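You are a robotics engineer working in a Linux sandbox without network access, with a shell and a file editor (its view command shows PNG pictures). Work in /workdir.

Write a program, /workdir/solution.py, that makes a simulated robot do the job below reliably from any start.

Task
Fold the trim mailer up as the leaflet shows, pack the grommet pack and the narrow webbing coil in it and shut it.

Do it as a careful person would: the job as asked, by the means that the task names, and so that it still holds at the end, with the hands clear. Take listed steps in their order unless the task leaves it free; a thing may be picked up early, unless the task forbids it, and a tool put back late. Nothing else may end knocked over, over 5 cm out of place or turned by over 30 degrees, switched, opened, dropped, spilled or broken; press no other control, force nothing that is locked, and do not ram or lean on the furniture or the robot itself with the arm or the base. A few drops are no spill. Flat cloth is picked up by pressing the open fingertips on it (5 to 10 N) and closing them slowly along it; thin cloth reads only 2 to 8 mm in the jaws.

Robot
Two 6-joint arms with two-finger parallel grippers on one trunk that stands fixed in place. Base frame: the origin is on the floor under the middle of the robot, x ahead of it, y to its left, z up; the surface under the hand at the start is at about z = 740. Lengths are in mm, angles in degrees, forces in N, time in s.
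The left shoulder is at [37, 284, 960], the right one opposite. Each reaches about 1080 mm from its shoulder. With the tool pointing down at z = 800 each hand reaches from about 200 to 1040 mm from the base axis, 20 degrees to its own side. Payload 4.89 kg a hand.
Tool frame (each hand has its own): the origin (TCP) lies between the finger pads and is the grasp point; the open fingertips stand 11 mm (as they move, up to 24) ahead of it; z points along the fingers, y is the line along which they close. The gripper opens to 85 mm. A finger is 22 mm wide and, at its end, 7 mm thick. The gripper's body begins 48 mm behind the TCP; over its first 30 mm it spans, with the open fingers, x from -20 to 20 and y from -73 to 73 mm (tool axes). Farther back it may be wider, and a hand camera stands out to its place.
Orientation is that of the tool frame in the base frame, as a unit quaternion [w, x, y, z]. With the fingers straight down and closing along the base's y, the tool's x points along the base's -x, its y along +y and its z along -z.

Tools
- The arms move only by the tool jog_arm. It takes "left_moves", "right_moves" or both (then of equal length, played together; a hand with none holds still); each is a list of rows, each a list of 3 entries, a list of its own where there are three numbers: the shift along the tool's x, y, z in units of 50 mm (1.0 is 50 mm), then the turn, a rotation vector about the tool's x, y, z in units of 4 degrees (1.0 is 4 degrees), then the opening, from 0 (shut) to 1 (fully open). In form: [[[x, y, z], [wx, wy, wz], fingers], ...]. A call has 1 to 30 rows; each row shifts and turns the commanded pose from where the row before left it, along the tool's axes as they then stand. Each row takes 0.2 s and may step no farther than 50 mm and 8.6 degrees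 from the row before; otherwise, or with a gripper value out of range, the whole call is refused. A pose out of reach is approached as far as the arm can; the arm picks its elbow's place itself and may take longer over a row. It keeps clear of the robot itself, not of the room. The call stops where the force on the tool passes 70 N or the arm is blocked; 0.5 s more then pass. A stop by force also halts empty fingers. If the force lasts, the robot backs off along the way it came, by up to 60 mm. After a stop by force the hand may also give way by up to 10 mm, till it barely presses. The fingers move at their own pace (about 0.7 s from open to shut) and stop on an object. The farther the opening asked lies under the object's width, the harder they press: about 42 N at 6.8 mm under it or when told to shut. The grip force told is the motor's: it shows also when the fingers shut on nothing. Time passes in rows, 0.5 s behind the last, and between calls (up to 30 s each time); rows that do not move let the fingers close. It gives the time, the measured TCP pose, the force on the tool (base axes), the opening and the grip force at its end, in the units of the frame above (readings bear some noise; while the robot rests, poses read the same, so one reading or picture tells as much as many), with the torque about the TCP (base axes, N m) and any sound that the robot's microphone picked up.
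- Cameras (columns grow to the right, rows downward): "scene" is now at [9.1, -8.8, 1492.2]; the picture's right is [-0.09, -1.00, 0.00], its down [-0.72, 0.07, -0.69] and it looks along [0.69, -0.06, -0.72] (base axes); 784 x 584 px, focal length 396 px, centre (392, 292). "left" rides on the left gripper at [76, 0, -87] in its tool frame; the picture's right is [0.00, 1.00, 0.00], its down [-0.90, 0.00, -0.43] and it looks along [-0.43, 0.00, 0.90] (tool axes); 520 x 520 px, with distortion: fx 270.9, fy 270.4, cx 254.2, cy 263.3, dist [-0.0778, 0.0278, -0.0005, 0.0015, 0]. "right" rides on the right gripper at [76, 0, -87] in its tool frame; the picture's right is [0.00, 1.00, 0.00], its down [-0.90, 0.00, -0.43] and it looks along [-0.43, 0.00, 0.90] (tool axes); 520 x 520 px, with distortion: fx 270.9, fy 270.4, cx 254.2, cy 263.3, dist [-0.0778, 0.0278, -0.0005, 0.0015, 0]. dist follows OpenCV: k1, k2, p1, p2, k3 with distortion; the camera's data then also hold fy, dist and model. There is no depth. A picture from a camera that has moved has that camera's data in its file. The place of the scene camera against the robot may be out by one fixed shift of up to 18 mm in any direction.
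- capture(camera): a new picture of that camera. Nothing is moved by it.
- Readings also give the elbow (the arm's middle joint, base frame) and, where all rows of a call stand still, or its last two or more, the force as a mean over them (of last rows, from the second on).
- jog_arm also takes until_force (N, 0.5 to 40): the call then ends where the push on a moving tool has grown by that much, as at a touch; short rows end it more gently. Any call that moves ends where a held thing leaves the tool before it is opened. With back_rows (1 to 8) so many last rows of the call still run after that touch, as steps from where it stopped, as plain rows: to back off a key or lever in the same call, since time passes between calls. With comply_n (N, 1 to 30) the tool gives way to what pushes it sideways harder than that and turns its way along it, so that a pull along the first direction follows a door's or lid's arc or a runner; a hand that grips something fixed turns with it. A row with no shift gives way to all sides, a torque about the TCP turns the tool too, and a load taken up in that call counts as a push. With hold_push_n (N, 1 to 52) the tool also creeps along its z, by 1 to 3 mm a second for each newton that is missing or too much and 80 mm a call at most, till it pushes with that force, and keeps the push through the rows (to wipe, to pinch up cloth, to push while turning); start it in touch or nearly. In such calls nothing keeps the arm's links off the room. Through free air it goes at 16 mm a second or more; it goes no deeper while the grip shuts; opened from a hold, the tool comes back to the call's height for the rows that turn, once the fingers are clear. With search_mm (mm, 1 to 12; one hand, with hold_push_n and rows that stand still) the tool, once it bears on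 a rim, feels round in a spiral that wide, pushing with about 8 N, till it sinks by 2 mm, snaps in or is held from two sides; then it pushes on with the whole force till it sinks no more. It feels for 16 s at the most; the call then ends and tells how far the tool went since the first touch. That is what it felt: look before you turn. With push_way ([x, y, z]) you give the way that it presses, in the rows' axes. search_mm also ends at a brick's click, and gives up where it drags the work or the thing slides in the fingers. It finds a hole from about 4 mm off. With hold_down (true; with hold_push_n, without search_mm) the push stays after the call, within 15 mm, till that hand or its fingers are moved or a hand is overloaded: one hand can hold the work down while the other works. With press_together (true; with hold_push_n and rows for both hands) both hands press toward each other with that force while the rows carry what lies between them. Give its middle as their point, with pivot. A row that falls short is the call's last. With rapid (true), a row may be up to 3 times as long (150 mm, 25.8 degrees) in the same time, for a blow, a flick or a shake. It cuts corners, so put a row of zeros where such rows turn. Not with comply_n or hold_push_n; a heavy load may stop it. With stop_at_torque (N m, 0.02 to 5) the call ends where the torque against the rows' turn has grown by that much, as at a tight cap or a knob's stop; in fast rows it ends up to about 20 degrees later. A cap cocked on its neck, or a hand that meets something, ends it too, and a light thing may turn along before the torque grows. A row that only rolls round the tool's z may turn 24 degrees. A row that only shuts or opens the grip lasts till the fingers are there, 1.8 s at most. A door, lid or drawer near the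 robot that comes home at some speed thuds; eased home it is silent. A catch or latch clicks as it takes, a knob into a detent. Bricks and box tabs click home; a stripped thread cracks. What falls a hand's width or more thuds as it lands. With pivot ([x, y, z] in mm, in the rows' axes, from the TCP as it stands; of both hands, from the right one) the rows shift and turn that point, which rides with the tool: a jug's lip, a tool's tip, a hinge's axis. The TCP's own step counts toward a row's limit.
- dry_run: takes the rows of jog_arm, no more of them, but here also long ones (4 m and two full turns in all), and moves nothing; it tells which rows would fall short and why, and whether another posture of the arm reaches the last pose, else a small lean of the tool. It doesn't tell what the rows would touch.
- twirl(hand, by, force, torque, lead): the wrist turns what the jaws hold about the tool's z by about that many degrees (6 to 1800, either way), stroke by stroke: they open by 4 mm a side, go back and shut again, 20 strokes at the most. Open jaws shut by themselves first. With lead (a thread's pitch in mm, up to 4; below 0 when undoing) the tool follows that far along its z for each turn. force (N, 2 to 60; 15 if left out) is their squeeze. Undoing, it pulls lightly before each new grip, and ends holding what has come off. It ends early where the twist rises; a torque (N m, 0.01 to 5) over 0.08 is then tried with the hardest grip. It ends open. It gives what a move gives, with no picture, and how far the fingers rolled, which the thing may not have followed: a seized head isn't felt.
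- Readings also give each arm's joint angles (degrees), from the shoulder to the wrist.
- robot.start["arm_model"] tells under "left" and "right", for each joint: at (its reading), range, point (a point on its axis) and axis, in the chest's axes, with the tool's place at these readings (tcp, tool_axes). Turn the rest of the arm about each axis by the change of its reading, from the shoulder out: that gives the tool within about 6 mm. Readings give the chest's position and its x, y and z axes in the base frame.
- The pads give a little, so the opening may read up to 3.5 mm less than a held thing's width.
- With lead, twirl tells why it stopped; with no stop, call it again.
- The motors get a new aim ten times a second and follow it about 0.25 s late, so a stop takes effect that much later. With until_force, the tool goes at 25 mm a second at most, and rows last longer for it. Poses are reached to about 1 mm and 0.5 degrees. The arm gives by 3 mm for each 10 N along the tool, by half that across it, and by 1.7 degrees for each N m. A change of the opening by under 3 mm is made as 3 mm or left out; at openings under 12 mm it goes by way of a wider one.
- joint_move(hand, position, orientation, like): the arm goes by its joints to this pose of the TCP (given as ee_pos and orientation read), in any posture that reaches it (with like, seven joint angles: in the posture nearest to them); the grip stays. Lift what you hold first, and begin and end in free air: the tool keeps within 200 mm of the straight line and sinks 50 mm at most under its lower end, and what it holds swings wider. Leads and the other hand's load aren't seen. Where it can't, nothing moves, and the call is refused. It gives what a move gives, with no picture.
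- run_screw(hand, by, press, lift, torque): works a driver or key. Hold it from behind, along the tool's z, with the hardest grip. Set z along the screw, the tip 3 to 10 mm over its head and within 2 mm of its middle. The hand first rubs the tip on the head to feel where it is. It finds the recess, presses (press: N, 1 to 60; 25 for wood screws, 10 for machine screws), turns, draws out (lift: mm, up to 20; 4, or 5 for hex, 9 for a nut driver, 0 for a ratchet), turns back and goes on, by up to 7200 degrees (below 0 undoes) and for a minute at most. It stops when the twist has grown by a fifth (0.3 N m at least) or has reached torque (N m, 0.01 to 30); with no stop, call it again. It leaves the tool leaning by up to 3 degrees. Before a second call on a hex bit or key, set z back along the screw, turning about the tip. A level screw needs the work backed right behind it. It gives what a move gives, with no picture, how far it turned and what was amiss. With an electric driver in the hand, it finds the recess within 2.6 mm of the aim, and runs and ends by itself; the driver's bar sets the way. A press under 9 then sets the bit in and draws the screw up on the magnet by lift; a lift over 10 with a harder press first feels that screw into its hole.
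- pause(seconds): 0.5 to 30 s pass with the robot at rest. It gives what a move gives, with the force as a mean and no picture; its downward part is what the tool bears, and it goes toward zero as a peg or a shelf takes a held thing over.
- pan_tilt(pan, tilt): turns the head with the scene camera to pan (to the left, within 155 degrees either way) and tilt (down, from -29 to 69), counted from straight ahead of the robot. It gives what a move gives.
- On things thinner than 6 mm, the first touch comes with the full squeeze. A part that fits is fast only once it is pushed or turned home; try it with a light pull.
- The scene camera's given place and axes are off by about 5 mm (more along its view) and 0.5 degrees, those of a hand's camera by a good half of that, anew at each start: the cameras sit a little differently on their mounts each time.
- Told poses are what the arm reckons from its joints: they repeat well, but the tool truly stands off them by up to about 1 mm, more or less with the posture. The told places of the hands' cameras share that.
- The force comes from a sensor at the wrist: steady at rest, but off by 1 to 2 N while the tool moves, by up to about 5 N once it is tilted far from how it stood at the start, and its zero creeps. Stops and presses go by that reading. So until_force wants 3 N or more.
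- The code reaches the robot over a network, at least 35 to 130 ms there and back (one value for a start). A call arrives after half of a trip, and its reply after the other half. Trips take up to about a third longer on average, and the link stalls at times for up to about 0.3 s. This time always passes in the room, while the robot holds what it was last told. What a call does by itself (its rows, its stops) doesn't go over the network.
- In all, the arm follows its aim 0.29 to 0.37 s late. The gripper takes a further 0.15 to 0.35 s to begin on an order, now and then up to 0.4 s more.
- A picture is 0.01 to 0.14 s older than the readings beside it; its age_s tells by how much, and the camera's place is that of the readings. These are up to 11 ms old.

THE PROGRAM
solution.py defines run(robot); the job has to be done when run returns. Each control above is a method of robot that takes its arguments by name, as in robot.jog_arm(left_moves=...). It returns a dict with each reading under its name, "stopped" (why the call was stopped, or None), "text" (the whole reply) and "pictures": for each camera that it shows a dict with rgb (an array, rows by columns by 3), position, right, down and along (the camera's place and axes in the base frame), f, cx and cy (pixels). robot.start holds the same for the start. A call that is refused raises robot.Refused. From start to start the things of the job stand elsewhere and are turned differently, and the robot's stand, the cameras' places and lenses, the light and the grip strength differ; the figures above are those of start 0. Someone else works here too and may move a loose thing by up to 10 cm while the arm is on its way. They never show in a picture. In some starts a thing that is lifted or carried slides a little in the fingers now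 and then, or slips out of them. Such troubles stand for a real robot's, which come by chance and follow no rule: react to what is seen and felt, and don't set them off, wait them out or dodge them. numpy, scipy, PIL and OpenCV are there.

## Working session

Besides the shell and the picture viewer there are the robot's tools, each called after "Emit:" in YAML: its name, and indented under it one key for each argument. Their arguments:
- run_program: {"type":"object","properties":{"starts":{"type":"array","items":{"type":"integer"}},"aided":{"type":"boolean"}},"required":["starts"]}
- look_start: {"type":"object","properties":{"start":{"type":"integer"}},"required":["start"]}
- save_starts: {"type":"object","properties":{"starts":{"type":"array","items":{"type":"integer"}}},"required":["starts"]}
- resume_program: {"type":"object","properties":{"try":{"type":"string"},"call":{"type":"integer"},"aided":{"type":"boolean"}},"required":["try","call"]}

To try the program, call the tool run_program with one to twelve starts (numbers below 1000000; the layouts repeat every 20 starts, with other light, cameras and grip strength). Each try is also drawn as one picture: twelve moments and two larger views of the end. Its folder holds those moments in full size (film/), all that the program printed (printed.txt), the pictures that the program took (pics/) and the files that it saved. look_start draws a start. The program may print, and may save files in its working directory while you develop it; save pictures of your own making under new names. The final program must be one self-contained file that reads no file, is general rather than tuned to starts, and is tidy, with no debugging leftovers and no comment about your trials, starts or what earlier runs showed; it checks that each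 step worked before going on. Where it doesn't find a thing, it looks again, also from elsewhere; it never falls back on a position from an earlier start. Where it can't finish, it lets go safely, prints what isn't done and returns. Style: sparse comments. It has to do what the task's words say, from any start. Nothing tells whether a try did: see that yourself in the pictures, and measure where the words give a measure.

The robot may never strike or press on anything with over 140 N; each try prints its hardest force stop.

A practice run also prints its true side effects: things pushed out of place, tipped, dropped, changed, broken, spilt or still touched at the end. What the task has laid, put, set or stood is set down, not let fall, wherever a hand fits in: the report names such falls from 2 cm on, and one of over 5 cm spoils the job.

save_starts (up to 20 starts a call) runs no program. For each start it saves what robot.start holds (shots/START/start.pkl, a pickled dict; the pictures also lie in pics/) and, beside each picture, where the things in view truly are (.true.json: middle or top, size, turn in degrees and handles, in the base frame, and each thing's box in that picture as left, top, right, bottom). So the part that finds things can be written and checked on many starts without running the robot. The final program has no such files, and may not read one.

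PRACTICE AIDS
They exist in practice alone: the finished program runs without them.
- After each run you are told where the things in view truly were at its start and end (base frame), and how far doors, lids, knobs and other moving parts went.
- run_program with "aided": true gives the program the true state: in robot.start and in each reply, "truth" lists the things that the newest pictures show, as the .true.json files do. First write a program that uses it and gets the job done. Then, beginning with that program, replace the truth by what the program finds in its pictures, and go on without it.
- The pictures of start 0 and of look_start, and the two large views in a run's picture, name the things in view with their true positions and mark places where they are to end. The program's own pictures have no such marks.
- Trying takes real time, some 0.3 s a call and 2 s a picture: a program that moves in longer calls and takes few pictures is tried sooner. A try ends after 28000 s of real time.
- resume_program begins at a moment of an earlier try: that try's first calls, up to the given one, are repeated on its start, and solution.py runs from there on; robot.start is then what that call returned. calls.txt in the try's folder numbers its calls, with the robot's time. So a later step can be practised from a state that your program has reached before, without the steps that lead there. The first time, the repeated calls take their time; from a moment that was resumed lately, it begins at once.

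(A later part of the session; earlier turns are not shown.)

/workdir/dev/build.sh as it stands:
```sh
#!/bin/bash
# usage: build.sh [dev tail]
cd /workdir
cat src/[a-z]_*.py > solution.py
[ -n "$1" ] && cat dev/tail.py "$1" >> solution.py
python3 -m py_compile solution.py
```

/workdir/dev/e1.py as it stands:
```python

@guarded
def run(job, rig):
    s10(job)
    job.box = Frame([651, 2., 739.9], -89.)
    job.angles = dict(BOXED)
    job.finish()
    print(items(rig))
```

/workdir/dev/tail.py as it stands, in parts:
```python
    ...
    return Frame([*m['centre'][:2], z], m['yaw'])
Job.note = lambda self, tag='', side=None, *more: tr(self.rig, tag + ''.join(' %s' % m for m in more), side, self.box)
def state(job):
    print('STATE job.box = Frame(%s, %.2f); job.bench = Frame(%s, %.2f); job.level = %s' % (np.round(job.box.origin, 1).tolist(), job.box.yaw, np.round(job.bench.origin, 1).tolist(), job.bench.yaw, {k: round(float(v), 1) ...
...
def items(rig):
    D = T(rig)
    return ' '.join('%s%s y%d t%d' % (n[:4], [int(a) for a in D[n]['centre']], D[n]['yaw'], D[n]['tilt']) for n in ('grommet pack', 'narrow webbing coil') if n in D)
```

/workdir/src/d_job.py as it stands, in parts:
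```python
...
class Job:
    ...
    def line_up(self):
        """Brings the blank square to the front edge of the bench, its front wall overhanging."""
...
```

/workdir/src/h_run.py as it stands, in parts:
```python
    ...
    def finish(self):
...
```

```bash
cd /workdir; cat src/e_fold.py
```

```text
    # ------------------------------------------------------------ creasing

    def on_floor(self, u, v, rot):
        return self.box.pose((u, v, CARD + standoff(rot, UP)), rot)

    def hold(self, side, pose, newtons=32., over=110.):
        """Pins the mailer to the bench."""
        rig, self.holder = self.rig, side
        self.touch_down(side, pose, pose.shifted(over * UP))
        rig.bear(side, -newtons * UP, slack=4., tries=2)
        rig.play({side: [rig.aim[side]] * 3}, hold_push_n=newtons, hold_down=True,
                 push_way=(-UP @ rig.aim[side].rot).tolist())
        self.note('held', side)
        if rig.force(side)[2] < newtons * .7:
            raise Failure('the mailer could not be held down')

    def hold_floor(self, side):
        self.hold(side, self.on_floor(side * 4, 11, leaning(side, 26, -40, 42)))

    def let_go(self, side, rise=110.):
        rig = self.rig
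        rig.push(side, rig.aim[side].shifted(rig.pose(side).tcp - rig.aim[side].tcp + 3 * UP), step=5.)
        rig.move(side, rig.aim[side].shifted(rise * UP))

    def unpin(self):
        if self.holder:
            side, self.holder = self.holder, None
            self.let_go(side)

    def at_face(self, panel, spot, angles, rot, gap=0., finger=0, press=0.):
        """The pose whose fingertip touches the outer face of a panel at this spot."""
        point, turn = spot_on(panel, spot, {**self.angles, **angles})
        normal = -turn[:, 2]
        return self.box.pose(point + normal * (CARD / 2 + standoff(rot, normal, finger) - press), rot, gap, finger)

    def at_edge(self, flap, angle, rot, overlap=0., depth=0.):
        """The pose whose outer pad lies behind the flap's free edge, reaching overlap past it."""
        point, turn = spot_on(flap.panel, flap.spot, {**self.angles, flap.crease: angle})
        outward, inner = turn @ unit([*flap.outward, 0]), turn[:, 2]
        tip = point - depth * outward - inner * min(overlap / 5, CARD / 2)
        tip = tip + overlap * (rot[:, 2] if rot[:, 2] @ inner < 0 else -outward)
        return self.box.pose(tip, rot, flap.gap, np.sign(rot[:2, 1] @ flap.outward))

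    def pry(self, side, flap, rot, newtons):
        """Bends a flap up by the friction of one pad on its edge, so that it stays a little off the bench."""
        rig, outward = self.rig, unit([*flap.outward, 0])
        start = self.at_edge(flap, 0, rot, depth=-8)
        self.touch_down(side, start, start.shifted(70 * UP))
        if not rig.feel(side, self.box.axes @ (-16 * outward + .2 * UP), step=1.5):
            raise Failure('the edge of a flap was not felt')
        miss = rig.aim[side].tcp - self.at_edge(flap, 0, rot).tcp
        self.note('edge', side, miss)
        depth, last = 0., 0.
        for angle in (0, 2, 4.5, 8, 13, 20, 30, 45):
            turn = spot_on(flap.panel, flap.spot, {flap.crease: last})[1]
            bearing = rig.force(side) @ self.box.axes @ turn @ outward
            depth += np.clip(.3 * (newtons * cosd(2 * last) - bearing), -1., 2.)
            rig.push(side, *[self.at_edge(flap, a, rot, depth=depth).shifted(miss)
                             for a in sweep(last, angle, 5)], step=4. + last / 2)
            last = angle
            self.note('pry %d %.1f' % (angle, depth), side)
        rig.push(side, *[self.at_edge(flap, a, rot, depth=depth).shifted(miss) for a in sweep(45, 14, 8)],
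                 self.at_edge(flap, 12, rot, depth=-12), step=25.)
        self.note('pried')

    def swing(self, side, flap, rot, start, end, overlap=14.):
        """Carries a flap round its crease on the face of one pad."""
        self.rig.push(side, *[self.at_edge(flap, a, rot, overlap, np.interp(a, (45, 70), (1., 0)))
                              for a in (start, *sweep(start, end, 6))], step=25.)
        self.note('swung %d' % end, side)

    def raise_back(self):
        rig = self.rig
        self.hold(LEFT, self.on_floor(10, -40, attitude((0, -1), 58)), over=60.)
        flap = Flap(('wing', RIGHT), (111, 206.4), (.33, .94), 'back', 60.)
        self.pry(RIGHT, flap, attitude(flap.outward, 12, (.94, -.33)), 7.)
        flap, rot = flap._replace(spot=(113, 209.5), outward=(0, 1)), attitude((0, 1), 25, (1, 0))
        rig.move(RIGHT, self.at_edge(flap, 6.5, rot, 14, -10))
        self.swing(RIGHT, flap, rot, 6.5, 60)
        self.swing(RIGHT, flap, rot, 60, 136, 22.)
        self.swing(RIGHT, flap, rot, 136, 60, 22.)
        rot = leaning(RIGHT, 62, 30, 0)

        def pose(angle, press=0.):
            return self.at_face('back', (72, WALL_V + 46), {'back': angle}, rot, press=press)
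        start = pose(46)
        rig.move(RIGHT, rig.aim[RIGHT].shifted(self.box.axes @ vec(75, 15, -10)), start.shifted(-80 * start.rot[:, 2]), start)
        self.note('behind', RIGHT)
        rig.push(RIGHT, *[pose(a) for a in sweep(46, 136, 8)], step=25.)
        self.note('136', RIGHT)
        rig.push(RIGHT, *[pose(a) for a in sweep(136, 147, 4)], step=25.)
        self.note('150', RIGHT)
        rig.wait(SETTLE)
        self.note('waited', RIGHT)
        rig.push(RIGHT, *[pose(a) for a in sweep(147, 70, 10)], step=25.)
        rig.move(RIGHT, rig.aim[RIGHT].shifted(-100 * start.rot[:, 2]), self.standby(RIGHT))
        self.angles['back'] = 84.
        self.holder = None
        self.let_go(LEFT, 60.)

    def raise_front(self):
        rig = self.rig
        self.hold(LEFT, self.on_floor(-45, 13, leaning(LEFT, 15, -30, 0)))
        flap, rot = Flap('front', (35, -113), (0, -1), 'front', 40.), attitude((0, -1), 35, (1, 0))
        start = self.at_edge(flap, -4, rot, 14, -8)
        rig.move(RIGHT, start.shifted(self.box.axes @ vec(30, -20, 70)), start.shifted(self.box.axes @ vec(0, -5, 15)), start)
        self.swing(RIGHT, flap, rot, -4, 136)
        self.swing(RIGHT, flap, rot, 136, 146)
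        rig.wait(SETTLE)
        self.note('waited')
        self.swing(RIGHT, flap, rot, 146, 70)
        rig.move(RIGHT, rig.aim[RIGHT].shifted(self.box.axes @ vec(0, -25, 45)))
        self.angles['front'] = 84.

    def fold_ear(self, side, wall):
        """Sweeps an ear round with the shut fingertips, far enough for it to stay square."""
        rig, ear = self.rig, (wall + ' ear', side)
        spot = side * 129, (WALL_V + 12) * (1 if wall == 'back' else -1)

        def pose(angle, press=0.):
            rot = leaning(side, 49, np.interp(angle, (0, 90), (10, -20))) if wall == 'back' else leaning(side, 21)
            return self.at_face(ear, spot, {ear: angle}, rot, press=press)
        start = pose(0, -28)
        rig.move(side, start.shifted(start.rot[:, 2] * -80), start)
        for a0, a1 in ((0, 90), (90, 160)):
            rig.push(side, *[pose(a) for a in sweep(a0, a1, 15)], step=20.)
            self.note('ear %d' % a1, side)
        rig.wait(3)
        rig.push(side, *[pose(a) for a in sweep(160, 70, 20)], step=25.)
        self.note('ear back')
        rig.move(side, rig.aim[side].shifted(60 * UP + (self.box.axes @ vec(side * 40, -15, 0) if wall == 'back' else 0)))
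        self.angles[ear] = 90.

    def fold_ears(self, side):
        self.fold_ear(side, 'back')
        self.fold_ear(side, 'front')

    def square_walls(self, side):
        """Pushes the front and back walls upright again; the work on the ears leaves them leaning out."""
        rig = self.rig

        def front(angle):
            return self.at_face('front', (side * 55, -WALL_V - 42), {'front': angle}, attitude((side * .5, -1), 30))

        def back(angle):
            return self.at_face('back', (side * 72, WALL_V + 42), {'back': angle}, leaning(side, 62, 30, 0))
        behind = back(62).shifted(-80 * back(62).rot[:, 2])
        for pose, way in ((front, [front(58).shifted(70 * UP)]),
                          (back, [behind.shifted(self.box.axes @ vec(side * 40, -20, 30)), behind])):
            rig.move(side, *way, pose(60))
            rig.push(side, *map(pose, sweep(60, 94, 9)), step=20.)
            rig.wait(2)
            rig.push(side, *map(pose, sweep(94, 60, 17)), step=25.)
            rig.move(side, *way[::-1], self.standby(side))
        self.angles.update(front=85., back=85.)

    def draw_to_edge(self, side):
        """Slides the mailer by the foot of its front wall till the side flaps overhang the bench."""
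        rig, rot = self.rig, leaning(side, 15, 60, 0)
        foot = vec(0, CARD / 2 - WALL_V + standoff(rot, vec(0, 1, 0)), 6 + standoff(rot, UP))
        way = vec(0, 35 - self.bench.local(self.box.origin)[1], 0)
        rig.move(side, self.box.pose(foot + vec(0, 25, 25), rot), self.box.pose(foot + vec(0, 6, 0), rot))
        rig.push(side, self.box.pose(foot + way, rot), step=9.)
        self.box = Frame(self.box.point(way), self.box.yaw)
        rig.move(side, self.box.pose(foot + vec(0, 20, 10), rot), self.box.pose(foot + vec(0, 20, 110), rot), self.standby(side))
        self.note('drawn')

    def under_side(self, side, angle):
        """The shut fingers under the overhanging front edge of a side wall."""
        rot, wall = leaning(side, 50, -57, 33), ('outer', side)
        slope = rot[:, 2] @ vec(-side * sind(angle), 0, cosd(angle))
        return self.at_face(wall, (side * 133, angle / 9 - 56), {wall: angle}, rot, press=min(11 * slope, 0))

    def raise_side(self, side):
        rig, start = self.rig, self.under_side(side, -8)
        rig.move(side, start.shifted(self.box.axes @ vec(0, -40, 50)), start.shifted(self.box.axes @ vec(0, -25, 0)), start)
        for a0, a1 in ((-8, 15), (15, 45), (45, 75), (75, 92), (92, 35)):
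            rig.push(side, *[self.under_side(side, a) for a in sweep(a0, a1, 8)], step=20.)
            self.note('side %d' % a1, side)

    def rolling(self, side, outer, bend):
        """The inner finger on the inner wall, bent over this far, and the outer one backing the outer wall."""
        top = min(.8 * bend, 94.)
        angles = {('outer', side): outer, ('top', side): top, ('inner', side): bend - top}
        lean = np.interp(bend, (100, 155), (35, 0))
        rot = leaning(side, lean)
        finger = -side * np.sign(rot[0, 1])
        tip = self.box.local(self.at_face(('inner', side), (side * 195, -5), angles, rot, 56., finger).tip(finger))
        gap = 56. if bend < 80 else (OUTER_U + CARD / 2 - side * tip[0]) / cosd(lean)
        return self.box.pose(tip, rot, gap, finger)

    def astride(self, side, lean, gap, out=0.):
        """The jaws over a rolled side wall, the outer pad against it."""
        rot = leaning(side, lean)
        return self.box.pose((side * (OUTER_U + CARD / 2 + out), -5, 24), rot, gap, side * np.sign(rot[0, 1]))

    def pinch_side(self, side):
        """Squeezes the roll flat; rocking the jaws outward eases the tabs over the floor."""
        rig = self.rig
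        for _ in range(3):
            rig.push(side, self.astride(side, 0, 26), self.astride(side, -3, 23, 1.2))
            rig.push(side, self.astride(side, -3, 21, 1.2)._replace(gap=0.))
            for lean in (1, 4, 7, 0):
                width = rig.width(side)
                self.note('pinch', side, lean, width)
                if width > 12 or not lean:
                    rig.push(side, self.astride(side, lean, width)._replace(gap=0.))
            if 6 < rig.width(side) < 12:
                return
        raise Failure(f'the {SIDES[side]} wall would not roll flat')

    def roll_side(self, side):
        rig = self.rig
        start = self.rolling(side, 40, 0).shifted(self.box.axes @ vec(side * 28, 0, 0))
        rig.move(side, rig.aim[side].shifted(self.box.axes @ vec(side * 10, -35, -5)),
                 start.shifted(self.box.axes @ vec(side * 15, -90, 0)), start)
        rig.push(side, *[self.rolling(side, a, 0) for a in sweep(40, 90, 10)], step=25.)
        rig.push(side, *[self.rolling(side, 90, a) for a in sweep(0, 100, 8)], step=20.)
        self.note('roll 100', side)
        rig.push(side, *[self.rolling(side, 90, a) for a in sweep(100, 150, 4)], step=20.)
        self.note('roll 150', side)
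        self.pinch_side(side)
        rig.grip(side, 24)
        top = self.box.pose((side * 88, -5, 63), leaning(side, 0))
        rig.move(side, rig.aim[side].shifted(48 * UP))
        self.touch_down(side, top, top.shifted(10 * UP))
        rig.bear(side, -30 * UP, tries=4)
        self.note('seated', side, rig.clicks)
        self.let_go(side, 20.)
        self.angles.update({(name, side): 90. for name in ('outer', 'top', 'inner')}, front=88., back=88.)

    def slide_back(self, side):
        """Takes the box by a side wall and sets it well onto the bench."""
        rig, grip = self.rig, self.box.pose((side * 90, -5, 35), leaning(side, 0), 10.)
        rig.move(side, grip._replace(gap=30.).shifted(45 * UP), grip._replace(gap=30.))
        if not 6 < rig.grip(side, 0) < 13:
            raise Failure('the side wall was not gripped')
        way = self.bench.axes @ vec(0, 95 - self.bench.local(self.box.origin)[1], 0)
        rig.push(side, rig.aim[side].shifted(way), step=15.)
        self.box = Frame(self.box.origin + way, self.box.yaw)
        rig.grip(side, 30)
        rig.move(side, rig.aim[side].shifted(50 * UP), self.standby(side))
        self.note('slid')
```

```bash
cd /workdir; cat src/f_pack.py src/g_shut.py src/h_run.py
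```

```text
    # ------------------------------------------------------------ the articles

    def spot(self, article):
        """Finds an article roughly: from the head, and failing that from the hands."""
        rig, z = self.rig, self.box.origin[2]
        for spread in (0, 450, 260, 380):
            views = []
            if spread:
                rig.travel({side: [self.bench.pose((side * spread, 260 - spread / 2, 300), leaning(side, 20, -60, 0), OPEN)]
                            for side in SIDES})
                views = [rig.look(side) for side in SIDES]
            for view in [*views, rig.look('scene')]:
                if place := find_article(view, article, z, 14):
                    return place
        raise Failure(f'the {article.name} was not found')

    def reach_for(self, side, article, place):
        """The grip across an article, and how far it leans; a far one is reached with more lean."""
        home = vec(60, -side * 420, place.origin[2]) - place.origin
        facing = np.degrees(np.arctan2(home[1], home[0])) + 90
        twist = wrap(place.yaw - facing, 180) if article.length > article.width else 0.
        extra = np.interp(np.linalg.norm(home), (860, 980), (0, 15))
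        lean = 18 + extra * cosd(twist)
        rot = spin((0, 1, 0), -extra * sind(twist)) @ attitude((0, -1), lean)
        return Frame(place.origin, facing + twist).pose((0, 0, GRIP_Z), rot, article.width), lean

    def beside(self, side, point, z):
        """A point on the way round the mailer, abreast of the given one."""
        u, v, _ = self.box.local(point)
        return self.box.point((side * max(side * u, 280), v, z))

    def pick(self, article):
        """Takes an article up a little; returns the hand and its lean."""
        rig, place = self.rig, self.places.get(article) or self.spot(article)
        side = RIGHT if self.box.local(place.origin)[0] * np.sign(-sind(self.box.yaw)) > 0 and self.angles else (
            RIGHT if place.origin[1] < 0 else LEFT)
        for _ in range(6):
            grip, lean = self.reach_for(side, article, place)
            over = grip._replace(gap=OPEN).shifted(-100 * grip.rot[:, 2])
            far = self.angles and np.linalg.norm(over.tcp - rig.aim[side].tcp) > 150
            rig.move(side, *[over._replace(tcp=self.beside(side, over.tcp, 140))] * bool(far), over)
            seen = find_article(rig.look(side), article, place.origin[2], 7)
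            self.note('over', side, article.name, place.origin, seen and (seen.origin, round(seen.yaw)))
            if not seen:
                rig.move(side, over._replace(tcp=self.beside(side, over.tcp, 170)) if self.angles else over.shifted(80 * UP))
                place = self.spot(article)
                continue
            moved, place = np.linalg.norm(seen.origin - place.origin), seen
            if moved > 25:
                continue
            grip, lean = self.reach_for(side, article, place)
            grip = grip._replace(gap=OPEN)
            rig.move(side, grip.shifted(-45 * grip.rot[:, 2]))
            touched = rig.push(side, grip, step=5., until_force=6.)
            self.note('down', side, touched)
            if not touched and abs(rig.grip(side, 0) - article.width) < 6:
                self.note('gripped', side, rig.width(side))
                rig.push(side, rig.aim[side].shifted(25 * UP), step=13.)
                if self.holds(side, article):
                    return side, lean
            rig.grip(side, OPEN)
            rig.move(side, rig.aim[side].shifted(-60 * grip.rot[:, 2]))
        raise Failure(f'the {article.name} could not be picked up')

    def holds(self, side, article):
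        return abs(self.rig.width(side) - article.width) < 9

    def carry(self, side, article, *poses):
        """Carries an article; tells whether it is still in the fingers."""
        rig = self.rig
        stopped = rig.push(side, *[pose._replace(gap=0.) for pose in poses], step=35.)
        rig.tare(side)
        self.note('carried', side, rig.width(side))
        return not stopped and self.holds(side, article)

    def set_down(self, side, article, pose):
        rig = self.rig
        if self.carry(side, article, pose.shifted(14 * UP)):
            rig.feel(side, -22 * UP, step=3.)
        self.note('set', side, rig.width(side))
        rig.grip(side, article.width + 12)
        rig.move(side, rig.aim[side].shifted(-30 * rig.aim[side].rot[:, 2]), rig.aim[side].shifted(
            -30 * rig.aim[side].rot[:, 2] + 75 * UP))

    def clear_way(self, way=()):
        """Sets aside an article that lies where the card or the hands will pass."""
        work = self.work_place() if way else self.box
        shapes = [place.point(outline) for place in [work, *way] for outline in outlines({}).values()]
        shapes.append(work.point([(u, v, 0) for u, v in mirrored([(240, -113), (240, 110)])]))

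        def room(point):
            return -max(cv2.pointPolygonTest(np.float32(shape[:, :2]), (point[0], point[1]), True) for shape in shapes)
        for article in ARTICLES:
            place = self.places[article] = self.places.get(article) or self.spot(article)
            self.note('room', None, article.name, round(room(place.origin)))
            if room(place.origin) < article.length / 2 + 25:
                side, lean = self.pick(article)
                others = [self.places[other].origin for other in ARTICLES if other != article and self.places.get(other)]
                spots = [self.bench.point((side * u, v, 0)) for u in (370, 430, 490) for v in (190, 110, 270)]
                spot = max(spots, key=lambda p: min(90, room(p), *[np.linalg.norm(p - other) - 50 for other in others]))
                self.places[article] = Frame(spot, self.bench.yaw)
                pose = self.places[article].pose((0, 0, GRIP_Z), attitude((0, -1), lean), article.width)
                if self.carry(side, article, pose.shifted(25 * UP)):
                    self.set_down(side, article, pose)
                else:
                    self.rig.move(side, self.rig.aim[side].shifted(80 * UP))
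                    self.places[article] = None
                return True
        return False

    def pack(self, article):
        """Lays an article in its half of the box, the hand tipped inward so that it clears the wall."""
        rig = self.rig
        side, lean = self.pick(article)
        rot = spin((0, 1, 0), -12 * article.slot) @ attitude((0, -1), lean)

        def pose(u, z):
            return self.box.pose((u, 4, z), rot, article.width)
        low = rig.aim[side]._replace(rot=self.box.axes @ attitude((0, -1), lean))
        way = [rig.aim[side]._replace(tcp=self.beside(side, low.tcp, self.box.local(low.tcp)[2])),
               low._replace(tcp=pose(side * 230, 35).tcp), pose(side * 170, 100), pose(37 * article.slot, 100)]
        if self.carry(side, article, *way):
            self.set_down(side, article, pose(37 * article.slot, CARD + GRIP_Z + 5.5))
        else:
            rig.move(side, rig.aim[side].shifted(80 * UP))
        rig.move(side, pose(37 * article.slot, 120)._replace(gap=OPEN))
        seen = find_article(rig.look(side), article, self.box.origin[2] + CARD, 9)
        self.note('packed', side, seen and (self.box.local(seen.origin), round(seen.yaw - self.box.yaw)))
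        self.packed.append(article)

    # ------------------------------------------------------------ shutting

    def on_tuck(self, side, u, lean, bend=0., gap=0.):
        """The jaws on the tuck flap from its free edge, the flap bent over this far."""
        angles = {**self.angles, 'lid': -bend / 14, 'tuck': bend}
        point, turn = spot_on('tuck', (side * u, TUCK_V + 16), angles)
        upright = attitude((side, 0), lean, (side, 0))
        return self.box.pose(point, turn @ spin((1, 0, 0), -90) @ upright, 3.)._replace(gap=gap)

    def take_tuck(self, side, u, lean):
        rig, pose = self.rig, self.on_tuck(side, u, lean, gap=45.)
        over = pose.shifted(-50 * pose.rot[:, 2])
        rig.move(side, over.shifted(self.box.axes @ vec(side * 90, -60, 0)), over, pose)
        width = rig.grip(side, 0)
        self.note('tuck taken', side, width)

    def leave_tuck(self, side):
        rig = self.rig
        rig.grip(side, 45)
        over = rig.aim[side].shifted(-50 * rig.aim[side].rot[:, 2])
        rig.move(side, over, over.shifted(self.box.axes @ vec(side * 110, -50, 0)), self.standby(side))

    def fold_wing(self, side):
        rig, wing = self.rig, ('wing', side)

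        def pose(angle, press=0.):
            rot = leaning(side, 55, np.interp(angle, (0, 90), (15, -20)))
            return self.at_face(wing, (side * 119, 182), {wing: angle}, rot, press=press)
        start = pose(0, -22)
        rig.move(side, start.shifted(-70 * start.rot[:, 2]), start)
        rig.push(side, *map(pose, sweep(0, 90, 15)), step=20.)
        self.note('wing 90', side)
        rig.push(side, *map(pose, sweep(90, 162, 15)), step=20.)
        self.note('wing 162', side)
        rig.wait(3)
        rig.push(side, *map(pose, sweep(162, 70, 20)), step=25.)
        rig.move(side, self.standby(side))
        self.angles[wing] = 90.
        self.note('wing left')

    def hold_rim(self, side):
        """Pins the box by the top of a side wall, under one pad that stays out of the wing's way."""
        rot = leaning(side, 58)
        self.hold(side, self.box.pose((side * 91, 8, RIM_Z), rot, 26., -side * np.sign(rot[0, 1])), 17., 40.)

    def bend_tuck(self, side):
        """Creases the tuck flap only so far that it keeps the spring which holds the lid shut."""
        rig = self.rig
        rig.push(side, *[self.on_tuck(side, 25, 15, a) for a in sweep(0, 72, 8)], step=30.)
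        self.note('tuck bent', side)
        rig.wait(4)
        rig.push(side, *[self.on_tuck(side, 25, 15, a) for a in sweep(72, 40, 8)], step=30.)
        rig.grip(side, 45)
        rig.move(side, rig.aim[side].shifted(-50 * rig.aim[side].rot[:, 2]))
        self.angles['tuck'] = 39.
        self.note('tuck left')

    def steering(self, side, lid, tuck):
        """The front fingertip on the tuck flap's face; with the flap bent right over, the rear one meets the lid."""
        rot = attitude((0, -1), np.interp(lid, (0, 55, 75), (-15, 4, 22)), (side, 0))
        give = np.interp(lid, (0, 40), (0, 5))
        return self.at_face('tuck', (0, TUCK_V + 25), {'lid': lid, 'tuck': tuck}, rot, 39., -np.sign(rot[1, 1]), give)

    def on_lid(self, side, lid):
        """The rear fingertip on the lid, the front one drawing clear as the lid goes down."""
        rot = attitude((0, -1), np.interp(lid, (73, 78, 90), (18, 1, -12)), (side, 0))
        gap = np.interp(lid, (73, 78), (39, 58))
        return self.at_face('lid', (0, TUCK_V - 46), {'lid': lid}, rot, gap, np.sign(rot[1, 1]), 1.)

    def close_lid(self, side):
        rig, rest = self.rig, self.angles['tuck']
        start = self.steering(side, 0, rest)
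        rig.move(side, start.shifted(55 * UP), start.shifted(12 * UP))

        def pose(lid):
            return self.steering(side, lid, np.interp(lid, (0, 15, 40, 55), (rest, rest + 20, 94, 118)))
        for a0, a1 in ((-3, 40), (40, 55), (55, 64), (64, 74)):
            rig.push(side, *map(pose, sweep(a0, a1, 3)), step=8.)
            self.note('lid %d' % a1, side, rig.width(side))
        rig.push(side, *[self.on_lid(side, a) for a in sweep(73, 78, 1)], step=3.)
        self.note('freed', side)
        rig.push(side, *[self.on_lid(side, a) for a in sweep(78, 92, 2)], step=5.)
        self.note('down', side, rig.clicks)
        rig.wait(2)
        rig.move(side, rig.aim[side].shifted(60 * UP))
        self.angles.update(lid=90., tuck=90.)

    # ------------------------------------------------------------ the whole job

    def fold_up(self):
        self.locate()
        self.raise_back()
        self.locate('back', 'lid')
        self.raise_front()
        self.locate('front')
        self.fold_ears(RIGHT)
        self.unpin()
        self.locate('front', 'back')
        self.draw_to_edge(LEFT)
        self.locate('front', 'back')
        self.hold_floor(RIGHT)
        self.fold_ears(LEFT)
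        self.locate('front', 'back')
        self.square_walls(LEFT)
        self.locate('front', 'back')
        self.raise_side(LEFT)
        self.roll_side(LEFT)
        self.unpin()
        self.locate()
        self.hold_floor(LEFT)
        self.raise_side(RIGHT)
        self.roll_side(RIGHT)
        self.unpin()
        self.locate()
        self.slide_back(RIGHT)

    def finish(self):
        for article in ARTICLES:
            self.locate('lid')
            self.pack(article)
        for side in SIDES:
            self.locate('lid')
            self.take_tuck(-side, 25, 15)
            self.fold_wing(side)
            self.leave_tuck(-side)
        self.locate('lid')
        self.hold_rim(RIGHT)
        self.take_tuck(LEFT, 25, 15)
        self.bend_tuck(LEFT)
        self.close_lid(LEFT)
        self.unpin()
        self.locate('lid')
```

```bash
cd /workdir; sed -i "s/' %s' % m for m in more/' %s' % (m,) for m in more/" dev/tail.py; dev/build.sh dev/e1.py; grep -n "Job.note" solution.py
```

```text
1257:Job.note = lambda self, tag='', side=None, *more: tr(self.rig, tag + ''.join(' %s' % (m,) for m in more), side, self.box)
```

Emit:
resume_program:
  try: "026_start10"
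  call: 189
  aided: true

```text
start 10: the program ran to its end; ended at 483 s after 91 calls; force stops 0; side effects: none; picture: runs/034_start10/film.png
truly, at the start (base frame, mm): trim mailer middle [726.0, 7.0, 741.0], turned -100.0 degrees; grommet pack middle [918.0, -275.0, 748.0], turned -109.0 degrees; trim mailer inside top [730.0, 6.0, 743.0], turned -100.0 degrees; narrow webbing coil middle [861.0, 225.0, 748.0], turned -125.0 degrees; trim mailer left inner wall middle [757.0, 191.0, 741.0], turned to 0.0 degrees (shut 90.0, open 0.0); trim mailer left wall top middle [752.0, 159.0, 741.0], turned to 0.0 degrees (shut 90.0, open 0.0); trim mailer left front ear middle [662.0, 134.0, 741.0], turned to -0.0 degrees (shut 90.0, open 0.0); trim mailer left outer wall middle [746.0, 128.0, 741.0], turned to -0.0 degrees (shut 90.0, open 0.0); trim mailer left back ear middle [828.0, 106.0, 741.0], turned to 0.0 degrees (shut 90.0, open 0.0); trim mailer right inner wall middle [695.0, -177.0, 741.0], turned to 0.0 degrees (shut 90.0, open 0.0); trim mailer front wall middle [642.0, 21.0, 741.0], turned to 0.0 degrees (shut 90.0, open 0.0); trim mailer right wall top middle [700.0, -146.0, 741.0], turned to 0.0 degrees (shut 90.0, open 0.0); trim mailer right outer wall middle [705.0, -114.0, 741.0], turned to -0.0 degrees (shut 90.0, open 0.0); trim mailer left lid wing middle [911.0, 80.0, 741.0], turned to 0.0 degrees (shut 90.0, open 0.0); trim mailer right front ear middle [624.0, -92.0, 741.0], turned to -0.0 degrees (shut 90.0, open 0.0); trim mailer back wall middle [810.0, -8.0, 741.0], turned to -0.0 degrees (shut 90.0, open 0.0)
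truly, at the end (base frame, mm): trim mailer middle [657.0, 2.0, 741.0], turned -89.0 degrees; trim mailer right wall top middle [659.0, -88.0, 799.0], turned to 92.0 degrees (shut 90.0, open 0.0); trim mailer left wall top middle [656.0, 92.0, 800.0], turned to 89.2 degrees (shut 90.0, open 0.0); trim mailer right outer wall middle [659.0, -91.0, 771.0], turned to 89.5 degrees (shut 90.0, open 0.0); trim mailer left outer wall middle [656.0, 96.0, 771.0], turned to 89.5 degrees (shut 90.0, open 0.0); trim mailer right lid wing middle [658.0, -80.0, 778.0], turned to 89.1 degrees (shut 90.0, open 0.0); trim mailer left lid wing middle [655.0, 85.0, 778.0], turned to 88.9 degrees (shut 90.0, open 0.0); trim mailer right inner wall middle [658.0, -84.0, 771.0], turned to 87.2 degrees (shut 90.0, open 0.0); trim mailer left inner wall middle [656.0, 89.0, 771.0], turned to 90.1 degrees (shut 90.0, open 0.0); trim mailer lid middle [657.0, 2.0, 799.0], turned to 89.2 degrees (shut 90.0, open 0.0); trim mailer tuck flap middle [603.0, 1.0, 773.0], turned to 90.4 degrees (shut 90.0, open 0.0); trim mailer front wall middle [600.0, 1.0, 770.0], turned to 89.2 degrees (shut 90.0, open 0.0); trim mailer back wall middle [713.0, 3.0, 771.0], turned to 91.2 degrees (shut 90.0, open 0.0)
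truly, parts that move: trim mailer left inner wall turns from 90 (shut) to 0 (open) degrees: 0 at the start, 0 to 90.1 on the way, 90.1 at the end; trim mailer left wall top turns from 90 (shut) to 0 (open) degrees: 0 at the start, 0 to 89.4 on the way, 89.2 at the end; trim mailer left front ear turns from 90 (shut) to 0 (open) degrees: -0 at the start, -0 to 89.5 on the way, 89.5 at the end; trim mailer left outer wall turns from 90 (shut) to 0 (open) degrees: -0 at the start, -0 to 89.5 on the way, 89.5 at the end; trim mailer left back ear turns from 90 (shut) to 0 (open) degrees: 0 at the start, 0 to 89.5 on the way, 89.5 at the end; trim mailer right inner wall turns from 90 (shut) to 0 (open) degrees: 0 at the start, 0 to 87.3 on the way, 87.2 at the end; trim mailer front wall turns from 90 (shut) to 0 (open) degrees: 0 at the start, 0 to 89.5 on the way, 89.2 at the end; trim mailer right wall top turns from 90 (shut) to 0 (open) degrees: 0 at the start, 0 to 92 on the way, 92 at the end
14.1 tuck taken 2.8 | B=90 F=89 LBe=90 Li=90 Llidwg=88 Lo=90 Lt=89 Ro=90 Rt=92 | 653,1 y-88 | L(-0,-1,0) R(-0,0,0) [-24.9  59.8 183.2]  
418.6 wing 90 | B=90 F=90 LBe=90 Llidwg=88 Lt=89 lid=-2 RBe=90 Ri=87 Rlidwg=87 Ro=90 Rt=92 tuck=2 | 649,3 y-89 | L(-2,-2,0) R(2,0,-0) [ 90.8  20.5 127.2]  
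420.3 wing 162 | B=90 F=90 LBe=90 Llidwg=88 Lt=89 RBe=90 Ri=87 Rlidwg=156 Ro=90 Rt=92 | 653,2 y-88 | L(-2,-0,0) R(2,-2,-1) [ 50.7  33.8 127.2]  
427.2 wing left | B=90 F=90 LBe=90 Li=90 Llidwg=88 Lo=90 Lt=89 Rlidwg=89 Ro=90 Rt=92 | 654,1 y-88 | L(-0,-1,0) R(0,0,0)   
432.7 located [654.8   1.6] -88.1 {'lid': 1} 403 0.999 0.978 | LBe=90 Li=90 Llidwg=88 Lo=90 Lt=89 RBe=90 Ri=87 Rlidwg=89 Ro=90 Rt=92 | 654,1 y-88 | L(0,0,0) R(0,-0,0)   
440.1 held | B=90 F=90 Li=90 Llidwg=88 Lt=89 RBe=90 Ri=87 Rlidwg=89 Ro=90 Rt=92 | 655,1 y-88 | L(0,-0,-0) R(3,-4,15) [97.7  7.7 47.7]  
445.5 tuck taken 3.2 | B=90 F=90 LBe=90 Llidwg=88 Lt=89 RBe=90 Ri=87 Rlidwg=89 Ro=90 Rt=92 | 655,2 y-88 | L(-0,-1,-0) R(2,-4,16) [-24.9  59.7 184.6]  
448.0 tuck bent | B=88 F=90 LBe=90 Llidwg=88 Lt=89 lid=-2 RBe=90 Ri=87 Rlidwg=89 Ro=90 Rt=92 tuck=69 | 657,3 y-89 | L(-1,-0,2) R(-0,2,16) [-25.6  53.5 175.7]  
457.6 tuck left | B=89 F=90 Li=90 Llidwg=88 Lt=89 RBe=90 Ri=87 Rlidwg=89 Ro=90 Rt=92 tuck=38 | 656,2 y-89 | L(0,0,0) R(1,1,17)   
465.0 lid 40 39.6 | B=91 F=90 Li=90 Llidwg=88 Lt=89 lid=40 RBe=90 Ri=87 Rlidwg=89 Ro=90 Rt=92 tuck=94 | 657,2 y-89 | L(-3,-2,7) R(1,2,17) [ -0.1  -9.8 126.8]  
466.8 lid 55 40.0 | B=89 F=90 Li=90 Llidwg=88 Lt=89 lid=57 RBe=90 Ri=87 Rlidwg=89 Ro=90 Rt=92 tuck=115 | 657,2 y-89 | L(-3,-4,5) R(1,2,16) [  0.4 -14.5 101.2]  
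468.1 lid 64 39.6 | B=88 F=90 Li=90 Llidwg=88 Lt=89 lid=66 RBe=90 Ri=87 Rlidwg=89 Ro=90 Rt=92 tuck=114 | 657,2 y-89 | L(-1,-4,4) R(1,2,17) [  0.5 -20.   89.2]  
469.6 lid 74 39.6 | B=88 F=90 Li=90 Llidwg=88 Lt=89 lid=75 RBe=90 Ri=87 Rlidwg=89 Ro=90 Rt=92 tuck=113 | 657,2 y-89 | L(-1,-2,3) R(1,2,17) [  0.4 -24.   75.4]  
471.3 freed | B=91 F=89 Li=90 Llidwg=89 Lt=89 lid=75 RBe=90 Ri=87 Rlidwg=89 Ro=90 Rt=92 tuck=101 | 657,2 y-89 | L(-0,3,4) R(0,1,17) [  0.4 -32.7  74.4]  
473.4 down 0 | B=91 F=89 Li=90 Llidwg=89 Lt=89 lid=89 RBe=90 Ri=87 Rlidwg=89 Ro=90 Rt=92 tuck=90 | 657,2 y-89 | L(-1,2,4) R(1,1,17) [  0.5 -34.9  67.5]  
482.4 located [657.1   2. ] -89.0 {'lid': 164} 270 0.96 0.971 | LBe=90 Li=90 Llidwg=89 Lo=90 Lt=89 lid=89 RBe=90 Ri=87 Rlidwg=89 Ro=90 Rt=92 tuck=90 | 657,2 y-89 | L(0,0,0) R(0,0,0)   
grom[661, -36, 751] y-89 t0 narr[660, 40, 751] y-109 t0
```

View /workdir/runs/034_start10/film.png

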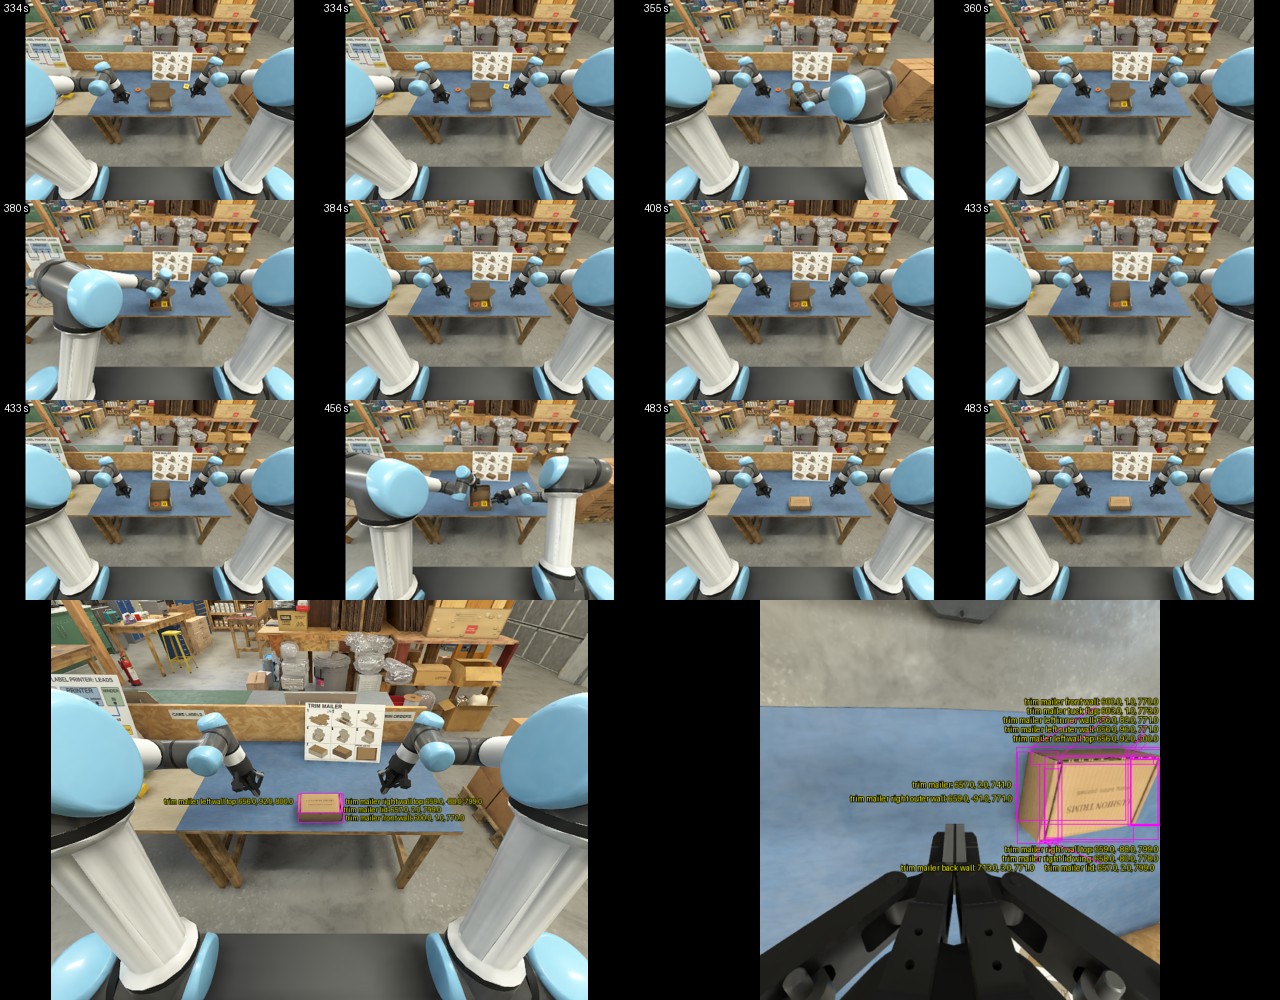

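```bash
cd /workdir; head -30 runs/034_start10/printed.txt | cut -c1-260; ls runs/034_start10 runs/034_start10/pics
```

```text
336.4 located [651.8   1.8] -88.6 {'lid': 2} 365 0.999 0.979 | F=89 LBe=90 Li=90 Lo=90 Lt=89 Ri=87 Ro=90 Rt=92 | 651,2 y-89 | L(0,0,0) R(-1,1,-0)   
339.0 over grommet pack [ 923.9 -278.9  739.9] (array([ 920. , -274.3,  739.9]), 70) | F=89 LBe=90 Li=90 Lo=90 Lt=89 RBe=90 Rt=92 | 651,2 y-89 | L(-1,-0,1) R(0,0,0) [274.9 229.7 110.8]  
342.9 down None | B=89 F=89 Li=90 Lo=90 Lt=89 RBe=90 Ro=90 | 651,2 y-89 | L(-1,0,-0) R(0,0,-0) [280.7 258.7  15.9]  
345.2 gripped 51.9 | B=89 F=89 Li=90 Lo=90 Lt=89 RBe=90 Ro=90 | 651,2 y-89 | L(-0,-0,-1) R(0,0,-0) [281.6 261.6   6.9]  
350.3 carried 51.9 | B=89 F=89 Li=90 Lt=89 RBe=90 Ri=87 Ro=90 Rt=92 | 651,2 y-89 | L(-1,-0,0) R(0,0,0) [ 37.5   3.7 100.4]  
351.6 carried 51.9 | B=89 F=89 Li=90 Lo=90 Lt=89 RBe=90 Ri=87 Ro=90 Rt=92 | 651,2 y-89 | L(-1,-0,-0) R(0,0,0) [37.6  4.1 30.7]  
353.7 set 51.9 | B=89 F=89 Li=90 Lo=90 Lt=89 RBe=90 Ri=87 Ro=90 Rt=92 | 651,2 y-89 | L(-1,-0,0) R(1,0,2) [36.3  4.3 15.1]  stopped in row 8 (right hand): the force on the to
358.0 packed None | B=89 F=89 Li=90 Lt=89 RBe=90 Ri=87 Ro=90 Rt=92 | 651,2 y-89 | L(-0,1,1) R(0,0,0) [ 34.4   1.3 128.8]  
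359.7 located [652.    1.8] -88.6 {'lid': 2} 365 0.999 0.976 | Li=90 Lo=90 Lt=89 RBe=90 RFe=90 Ri=87 Ro=90 Rt=92 | 651,2 y-89 | L(-0,0,0) R(0,0,0)   
362.2 over webbing coil [871.3 223.1 739.9] (array([862.7, 225.5, 739.9]), 90) | LBe=90 Li=90 Lo=90 Lt=89 RBe=90 Ri=87 Ro=90 Rt=92 | 651,2 y-89 | L(0,0,0) R(0,-0,-0) [-224.1  191.7  111.1]  
366.1 down None | B=89 LBe=90 Li=90 Lo=90 Lt=89 Ri=87 Ro=90 Rt=92 | 651,2 y-89 | L(1,-0,-0) R(-0,0,-0) [-220.   214.    16.1]  
368.5 gripped 55.2 | B=89 LBe=90 Li=90 Lo=90 Lt=89 Ri=87 Ro=90 Rt=92 | 651,2 y-89 | L(1,-0,0) R(-0,0,-0) [-219.2  216.7    7.7]  
373.5 carried 55.2 | B=89 F=89 LBe=90 Li=90 Lo=90 Lt=89 Ri=87 Rt=92 | 651,2 y-89 | L(0,0,0) R(-0,0,-0) [-37.4   4.7 100.9]  
374.8 carried 55.2 | B=89 F=89 LBe=90 Li=90 Lo=90 Lt=89 Ri=87 Ro=90 Rt=92 | 651,2 y-89 | L(0,0,0) R(-0,0,0) [-37.3   4.8  30.4]  
376.9 set 55.2 | B=89 F=89 LBe=90 Li=90 Lo=90 Lt=89 Ri=87 Ro=90 Rt=92 | 652,2 y-89 | L(0,1,1) R(-0,0,-0) [-36.7   4.8  16.1]  stopped in row 8 (left hand): the force on the too
381.1 packed (array([-36.3,   5.8,   2.8]), 230) | B=89 F=89 LBe=90 Li=90 Lo=90 Lt=89 Ri=87 Rt=92 | 652,2 y-89 | L(0,0,0) R(0,-0,0) [-35.1   1.  127.9]  
383.6 located [652.1   1.9] -88.6 {'lid': 2} 363 0.999 0.974 | LBe=90 LFe=90 Li=90 Lo=90 Lt=89 Ri=87 Ro=90 Rt=92 | 652,2 y-89 | L(0,0,0) R(0,-0,0)   
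389.6 tuck taken 2.8 | B=89 F=89 Lo=90 Lt=89 RBe=90 Ri=87 Ro=90 Rt=92 | 651,2 y-89 | L(0,-0,-0) R(-0,0,-0) [ 24.1  59.  184.8]  
394.0 wing 90 | B=90 F=89 LBe=90 Li=90 Llidwg=85 Lo=90 Lt=89 lid=-2 RBe=90 Rt=92 | 648,0 y-88 | L(-1,2,1) R(2,-1,-0) [-91.3  19.2 127.1]  
395.7 wing 162 | B=90 F=89 LBe=90 Li=90 Llidwg=155 Lo=90 Lt=89 RBe=90 Rt=92 | 652,1 y-88 | L(-1,-0,-1) R(2,1,-1) [-51.1  32.6 126.7]  
402.9 wing left | B=90 F=89 Llidwg=88 Lo=90 Lt=89 RBe=90 Ri=87 Ro=90 Rt=92 | 652,1 y-88 | L(0,0,0) R(0,0,-1)   
408.3 located [652.8   1.5] -88.3 {'lid': 1} 390 0.999 0.979 | LBe=90 Li=90 Llidwg=88 Lo=90 Lt=89 RBe=90 Ri=87 Ro=90 Rt=92 | 652,1 y-88 | L(-0,0,-0) R(0,0,0)   
414.1 tuck taken 2.8 | B=90 F=89 LBe=90 Li=90 Llidwg=88 Lo=90 Lt=89 Ro=90 Rt=92 | 653,1 y-88 | L(-0,-1,0) R(-0,0,0) [-24.9  59.8 183.2]  
418.6 wing 90 | B=90 F=90 LBe=90 Llidwg=88 Lt=89 lid=-2 RBe=90 Ri=87 Rlidwg=87 Ro=90 Rt=92 tuck=2 | 649,3 y-89 | L(-2,-2,0) R(2,0,-0) [ 90.8  20.5 127.2]  
420.3 wing 162 | B=90 F=90 LBe=90 Llidwg=88 Lt=89 RBe=90 Ri=87 Rlidwg=156 Ro=90 Rt=92 | 653,2 y-88 | L(-2,-0,0) R(2,-2,-1) [ 50.7  33.8 127.2]  
427.2 wing left | B=90 F=90 LBe=90 Li=90 Llidwg=88 Lo=90 Lt=89 Rlidwg=89 Ro=90 Rt=92 | 654,1 y-88 | L(-0,-1,0) R(0,0,0)   
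432.7 located [654.8   1.6] -88.1 {'lid': 1} 403 0.999 0.978 | LBe=90 Li=90 Llidwg=88 Lo=90 Lt=89 RBe=90 Ri=87 Rlidwg=89 Ro=90 Rt=92 | 654,1 y-88 | L(0,0,0) R(0,-0,0)   
440.1 held | B=90 F=90 Li=90 Llidwg=88 Lt=89 RBe=90 Ri=87 Rlidwg=89 Ro=90 Rt=92 | 655,1 y-88 | L(0,-0,-0) R(3,-4,15) [97.7  7.7 47.7]  
445.5 tuck taken 3.2 | B=90 F=90 LBe=90 Llidwg=88 Lt=89 RBe=90 Ri=87 Rlidwg=89 Ro=90 Rt=92 | 655,2 y-88 | L(-0,-1,-0) R(2,-4,16) [-24.9  59.7 184.6]  
448.0 tuck bent | B=88 F=90 LBe=90 Llidwg=88 Lt=89 lid=-2 RBe=90 Ri=87 Rlidwg=89 Ro=90 Rt=92 tuck=69 | 657,3 y-89 | L(-1,-0,2) R(-0,2,16) [-25.6  53.5 175.7]  
runs/034_start10:
calls.txt
film
film.png
loc336.pkl
loc359.pkl
loc383.pkl
loc408.pkl
loc432.pkl
loc482.pkl
pics
printed.txt
solution.py

runs/034_start10/pics:
232_scene.json
232_scene.png
234_left.json
234_left.png
235_right.json
235_right.png
236_scene.json
236_scene.png
238_right.json
238_right.png
250_right.json
250_right.png
252_left.json
252_left.png
253_right.json
253_right.png
254_scene.json
254_scene.png
256_left.json
256_left.png
268_left.json
268_left.png
270_left.json
270_left.png
271_right.json
271_right.png
272_scene.json
272_scene.png
284_left.json
284_left.png
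285_right.json
285_right.png
286_scene.json
286_scene.png
298_left.json
298_left.png
299_right.json
299_right.png
300_scene.json
300_scene.png
327_left.json
327_left.png
328_right.json
328_right.png
329_scene.json
329_scene.png
```

```bash
cd /workdir
cat > dev/e1.py <<'E'

@guarded
def run(job, rig):
    job.line_up()
    state(job)
    print(items(rig))
E
dev/build.sh dev/e1.py
```

```text
(no output)
```

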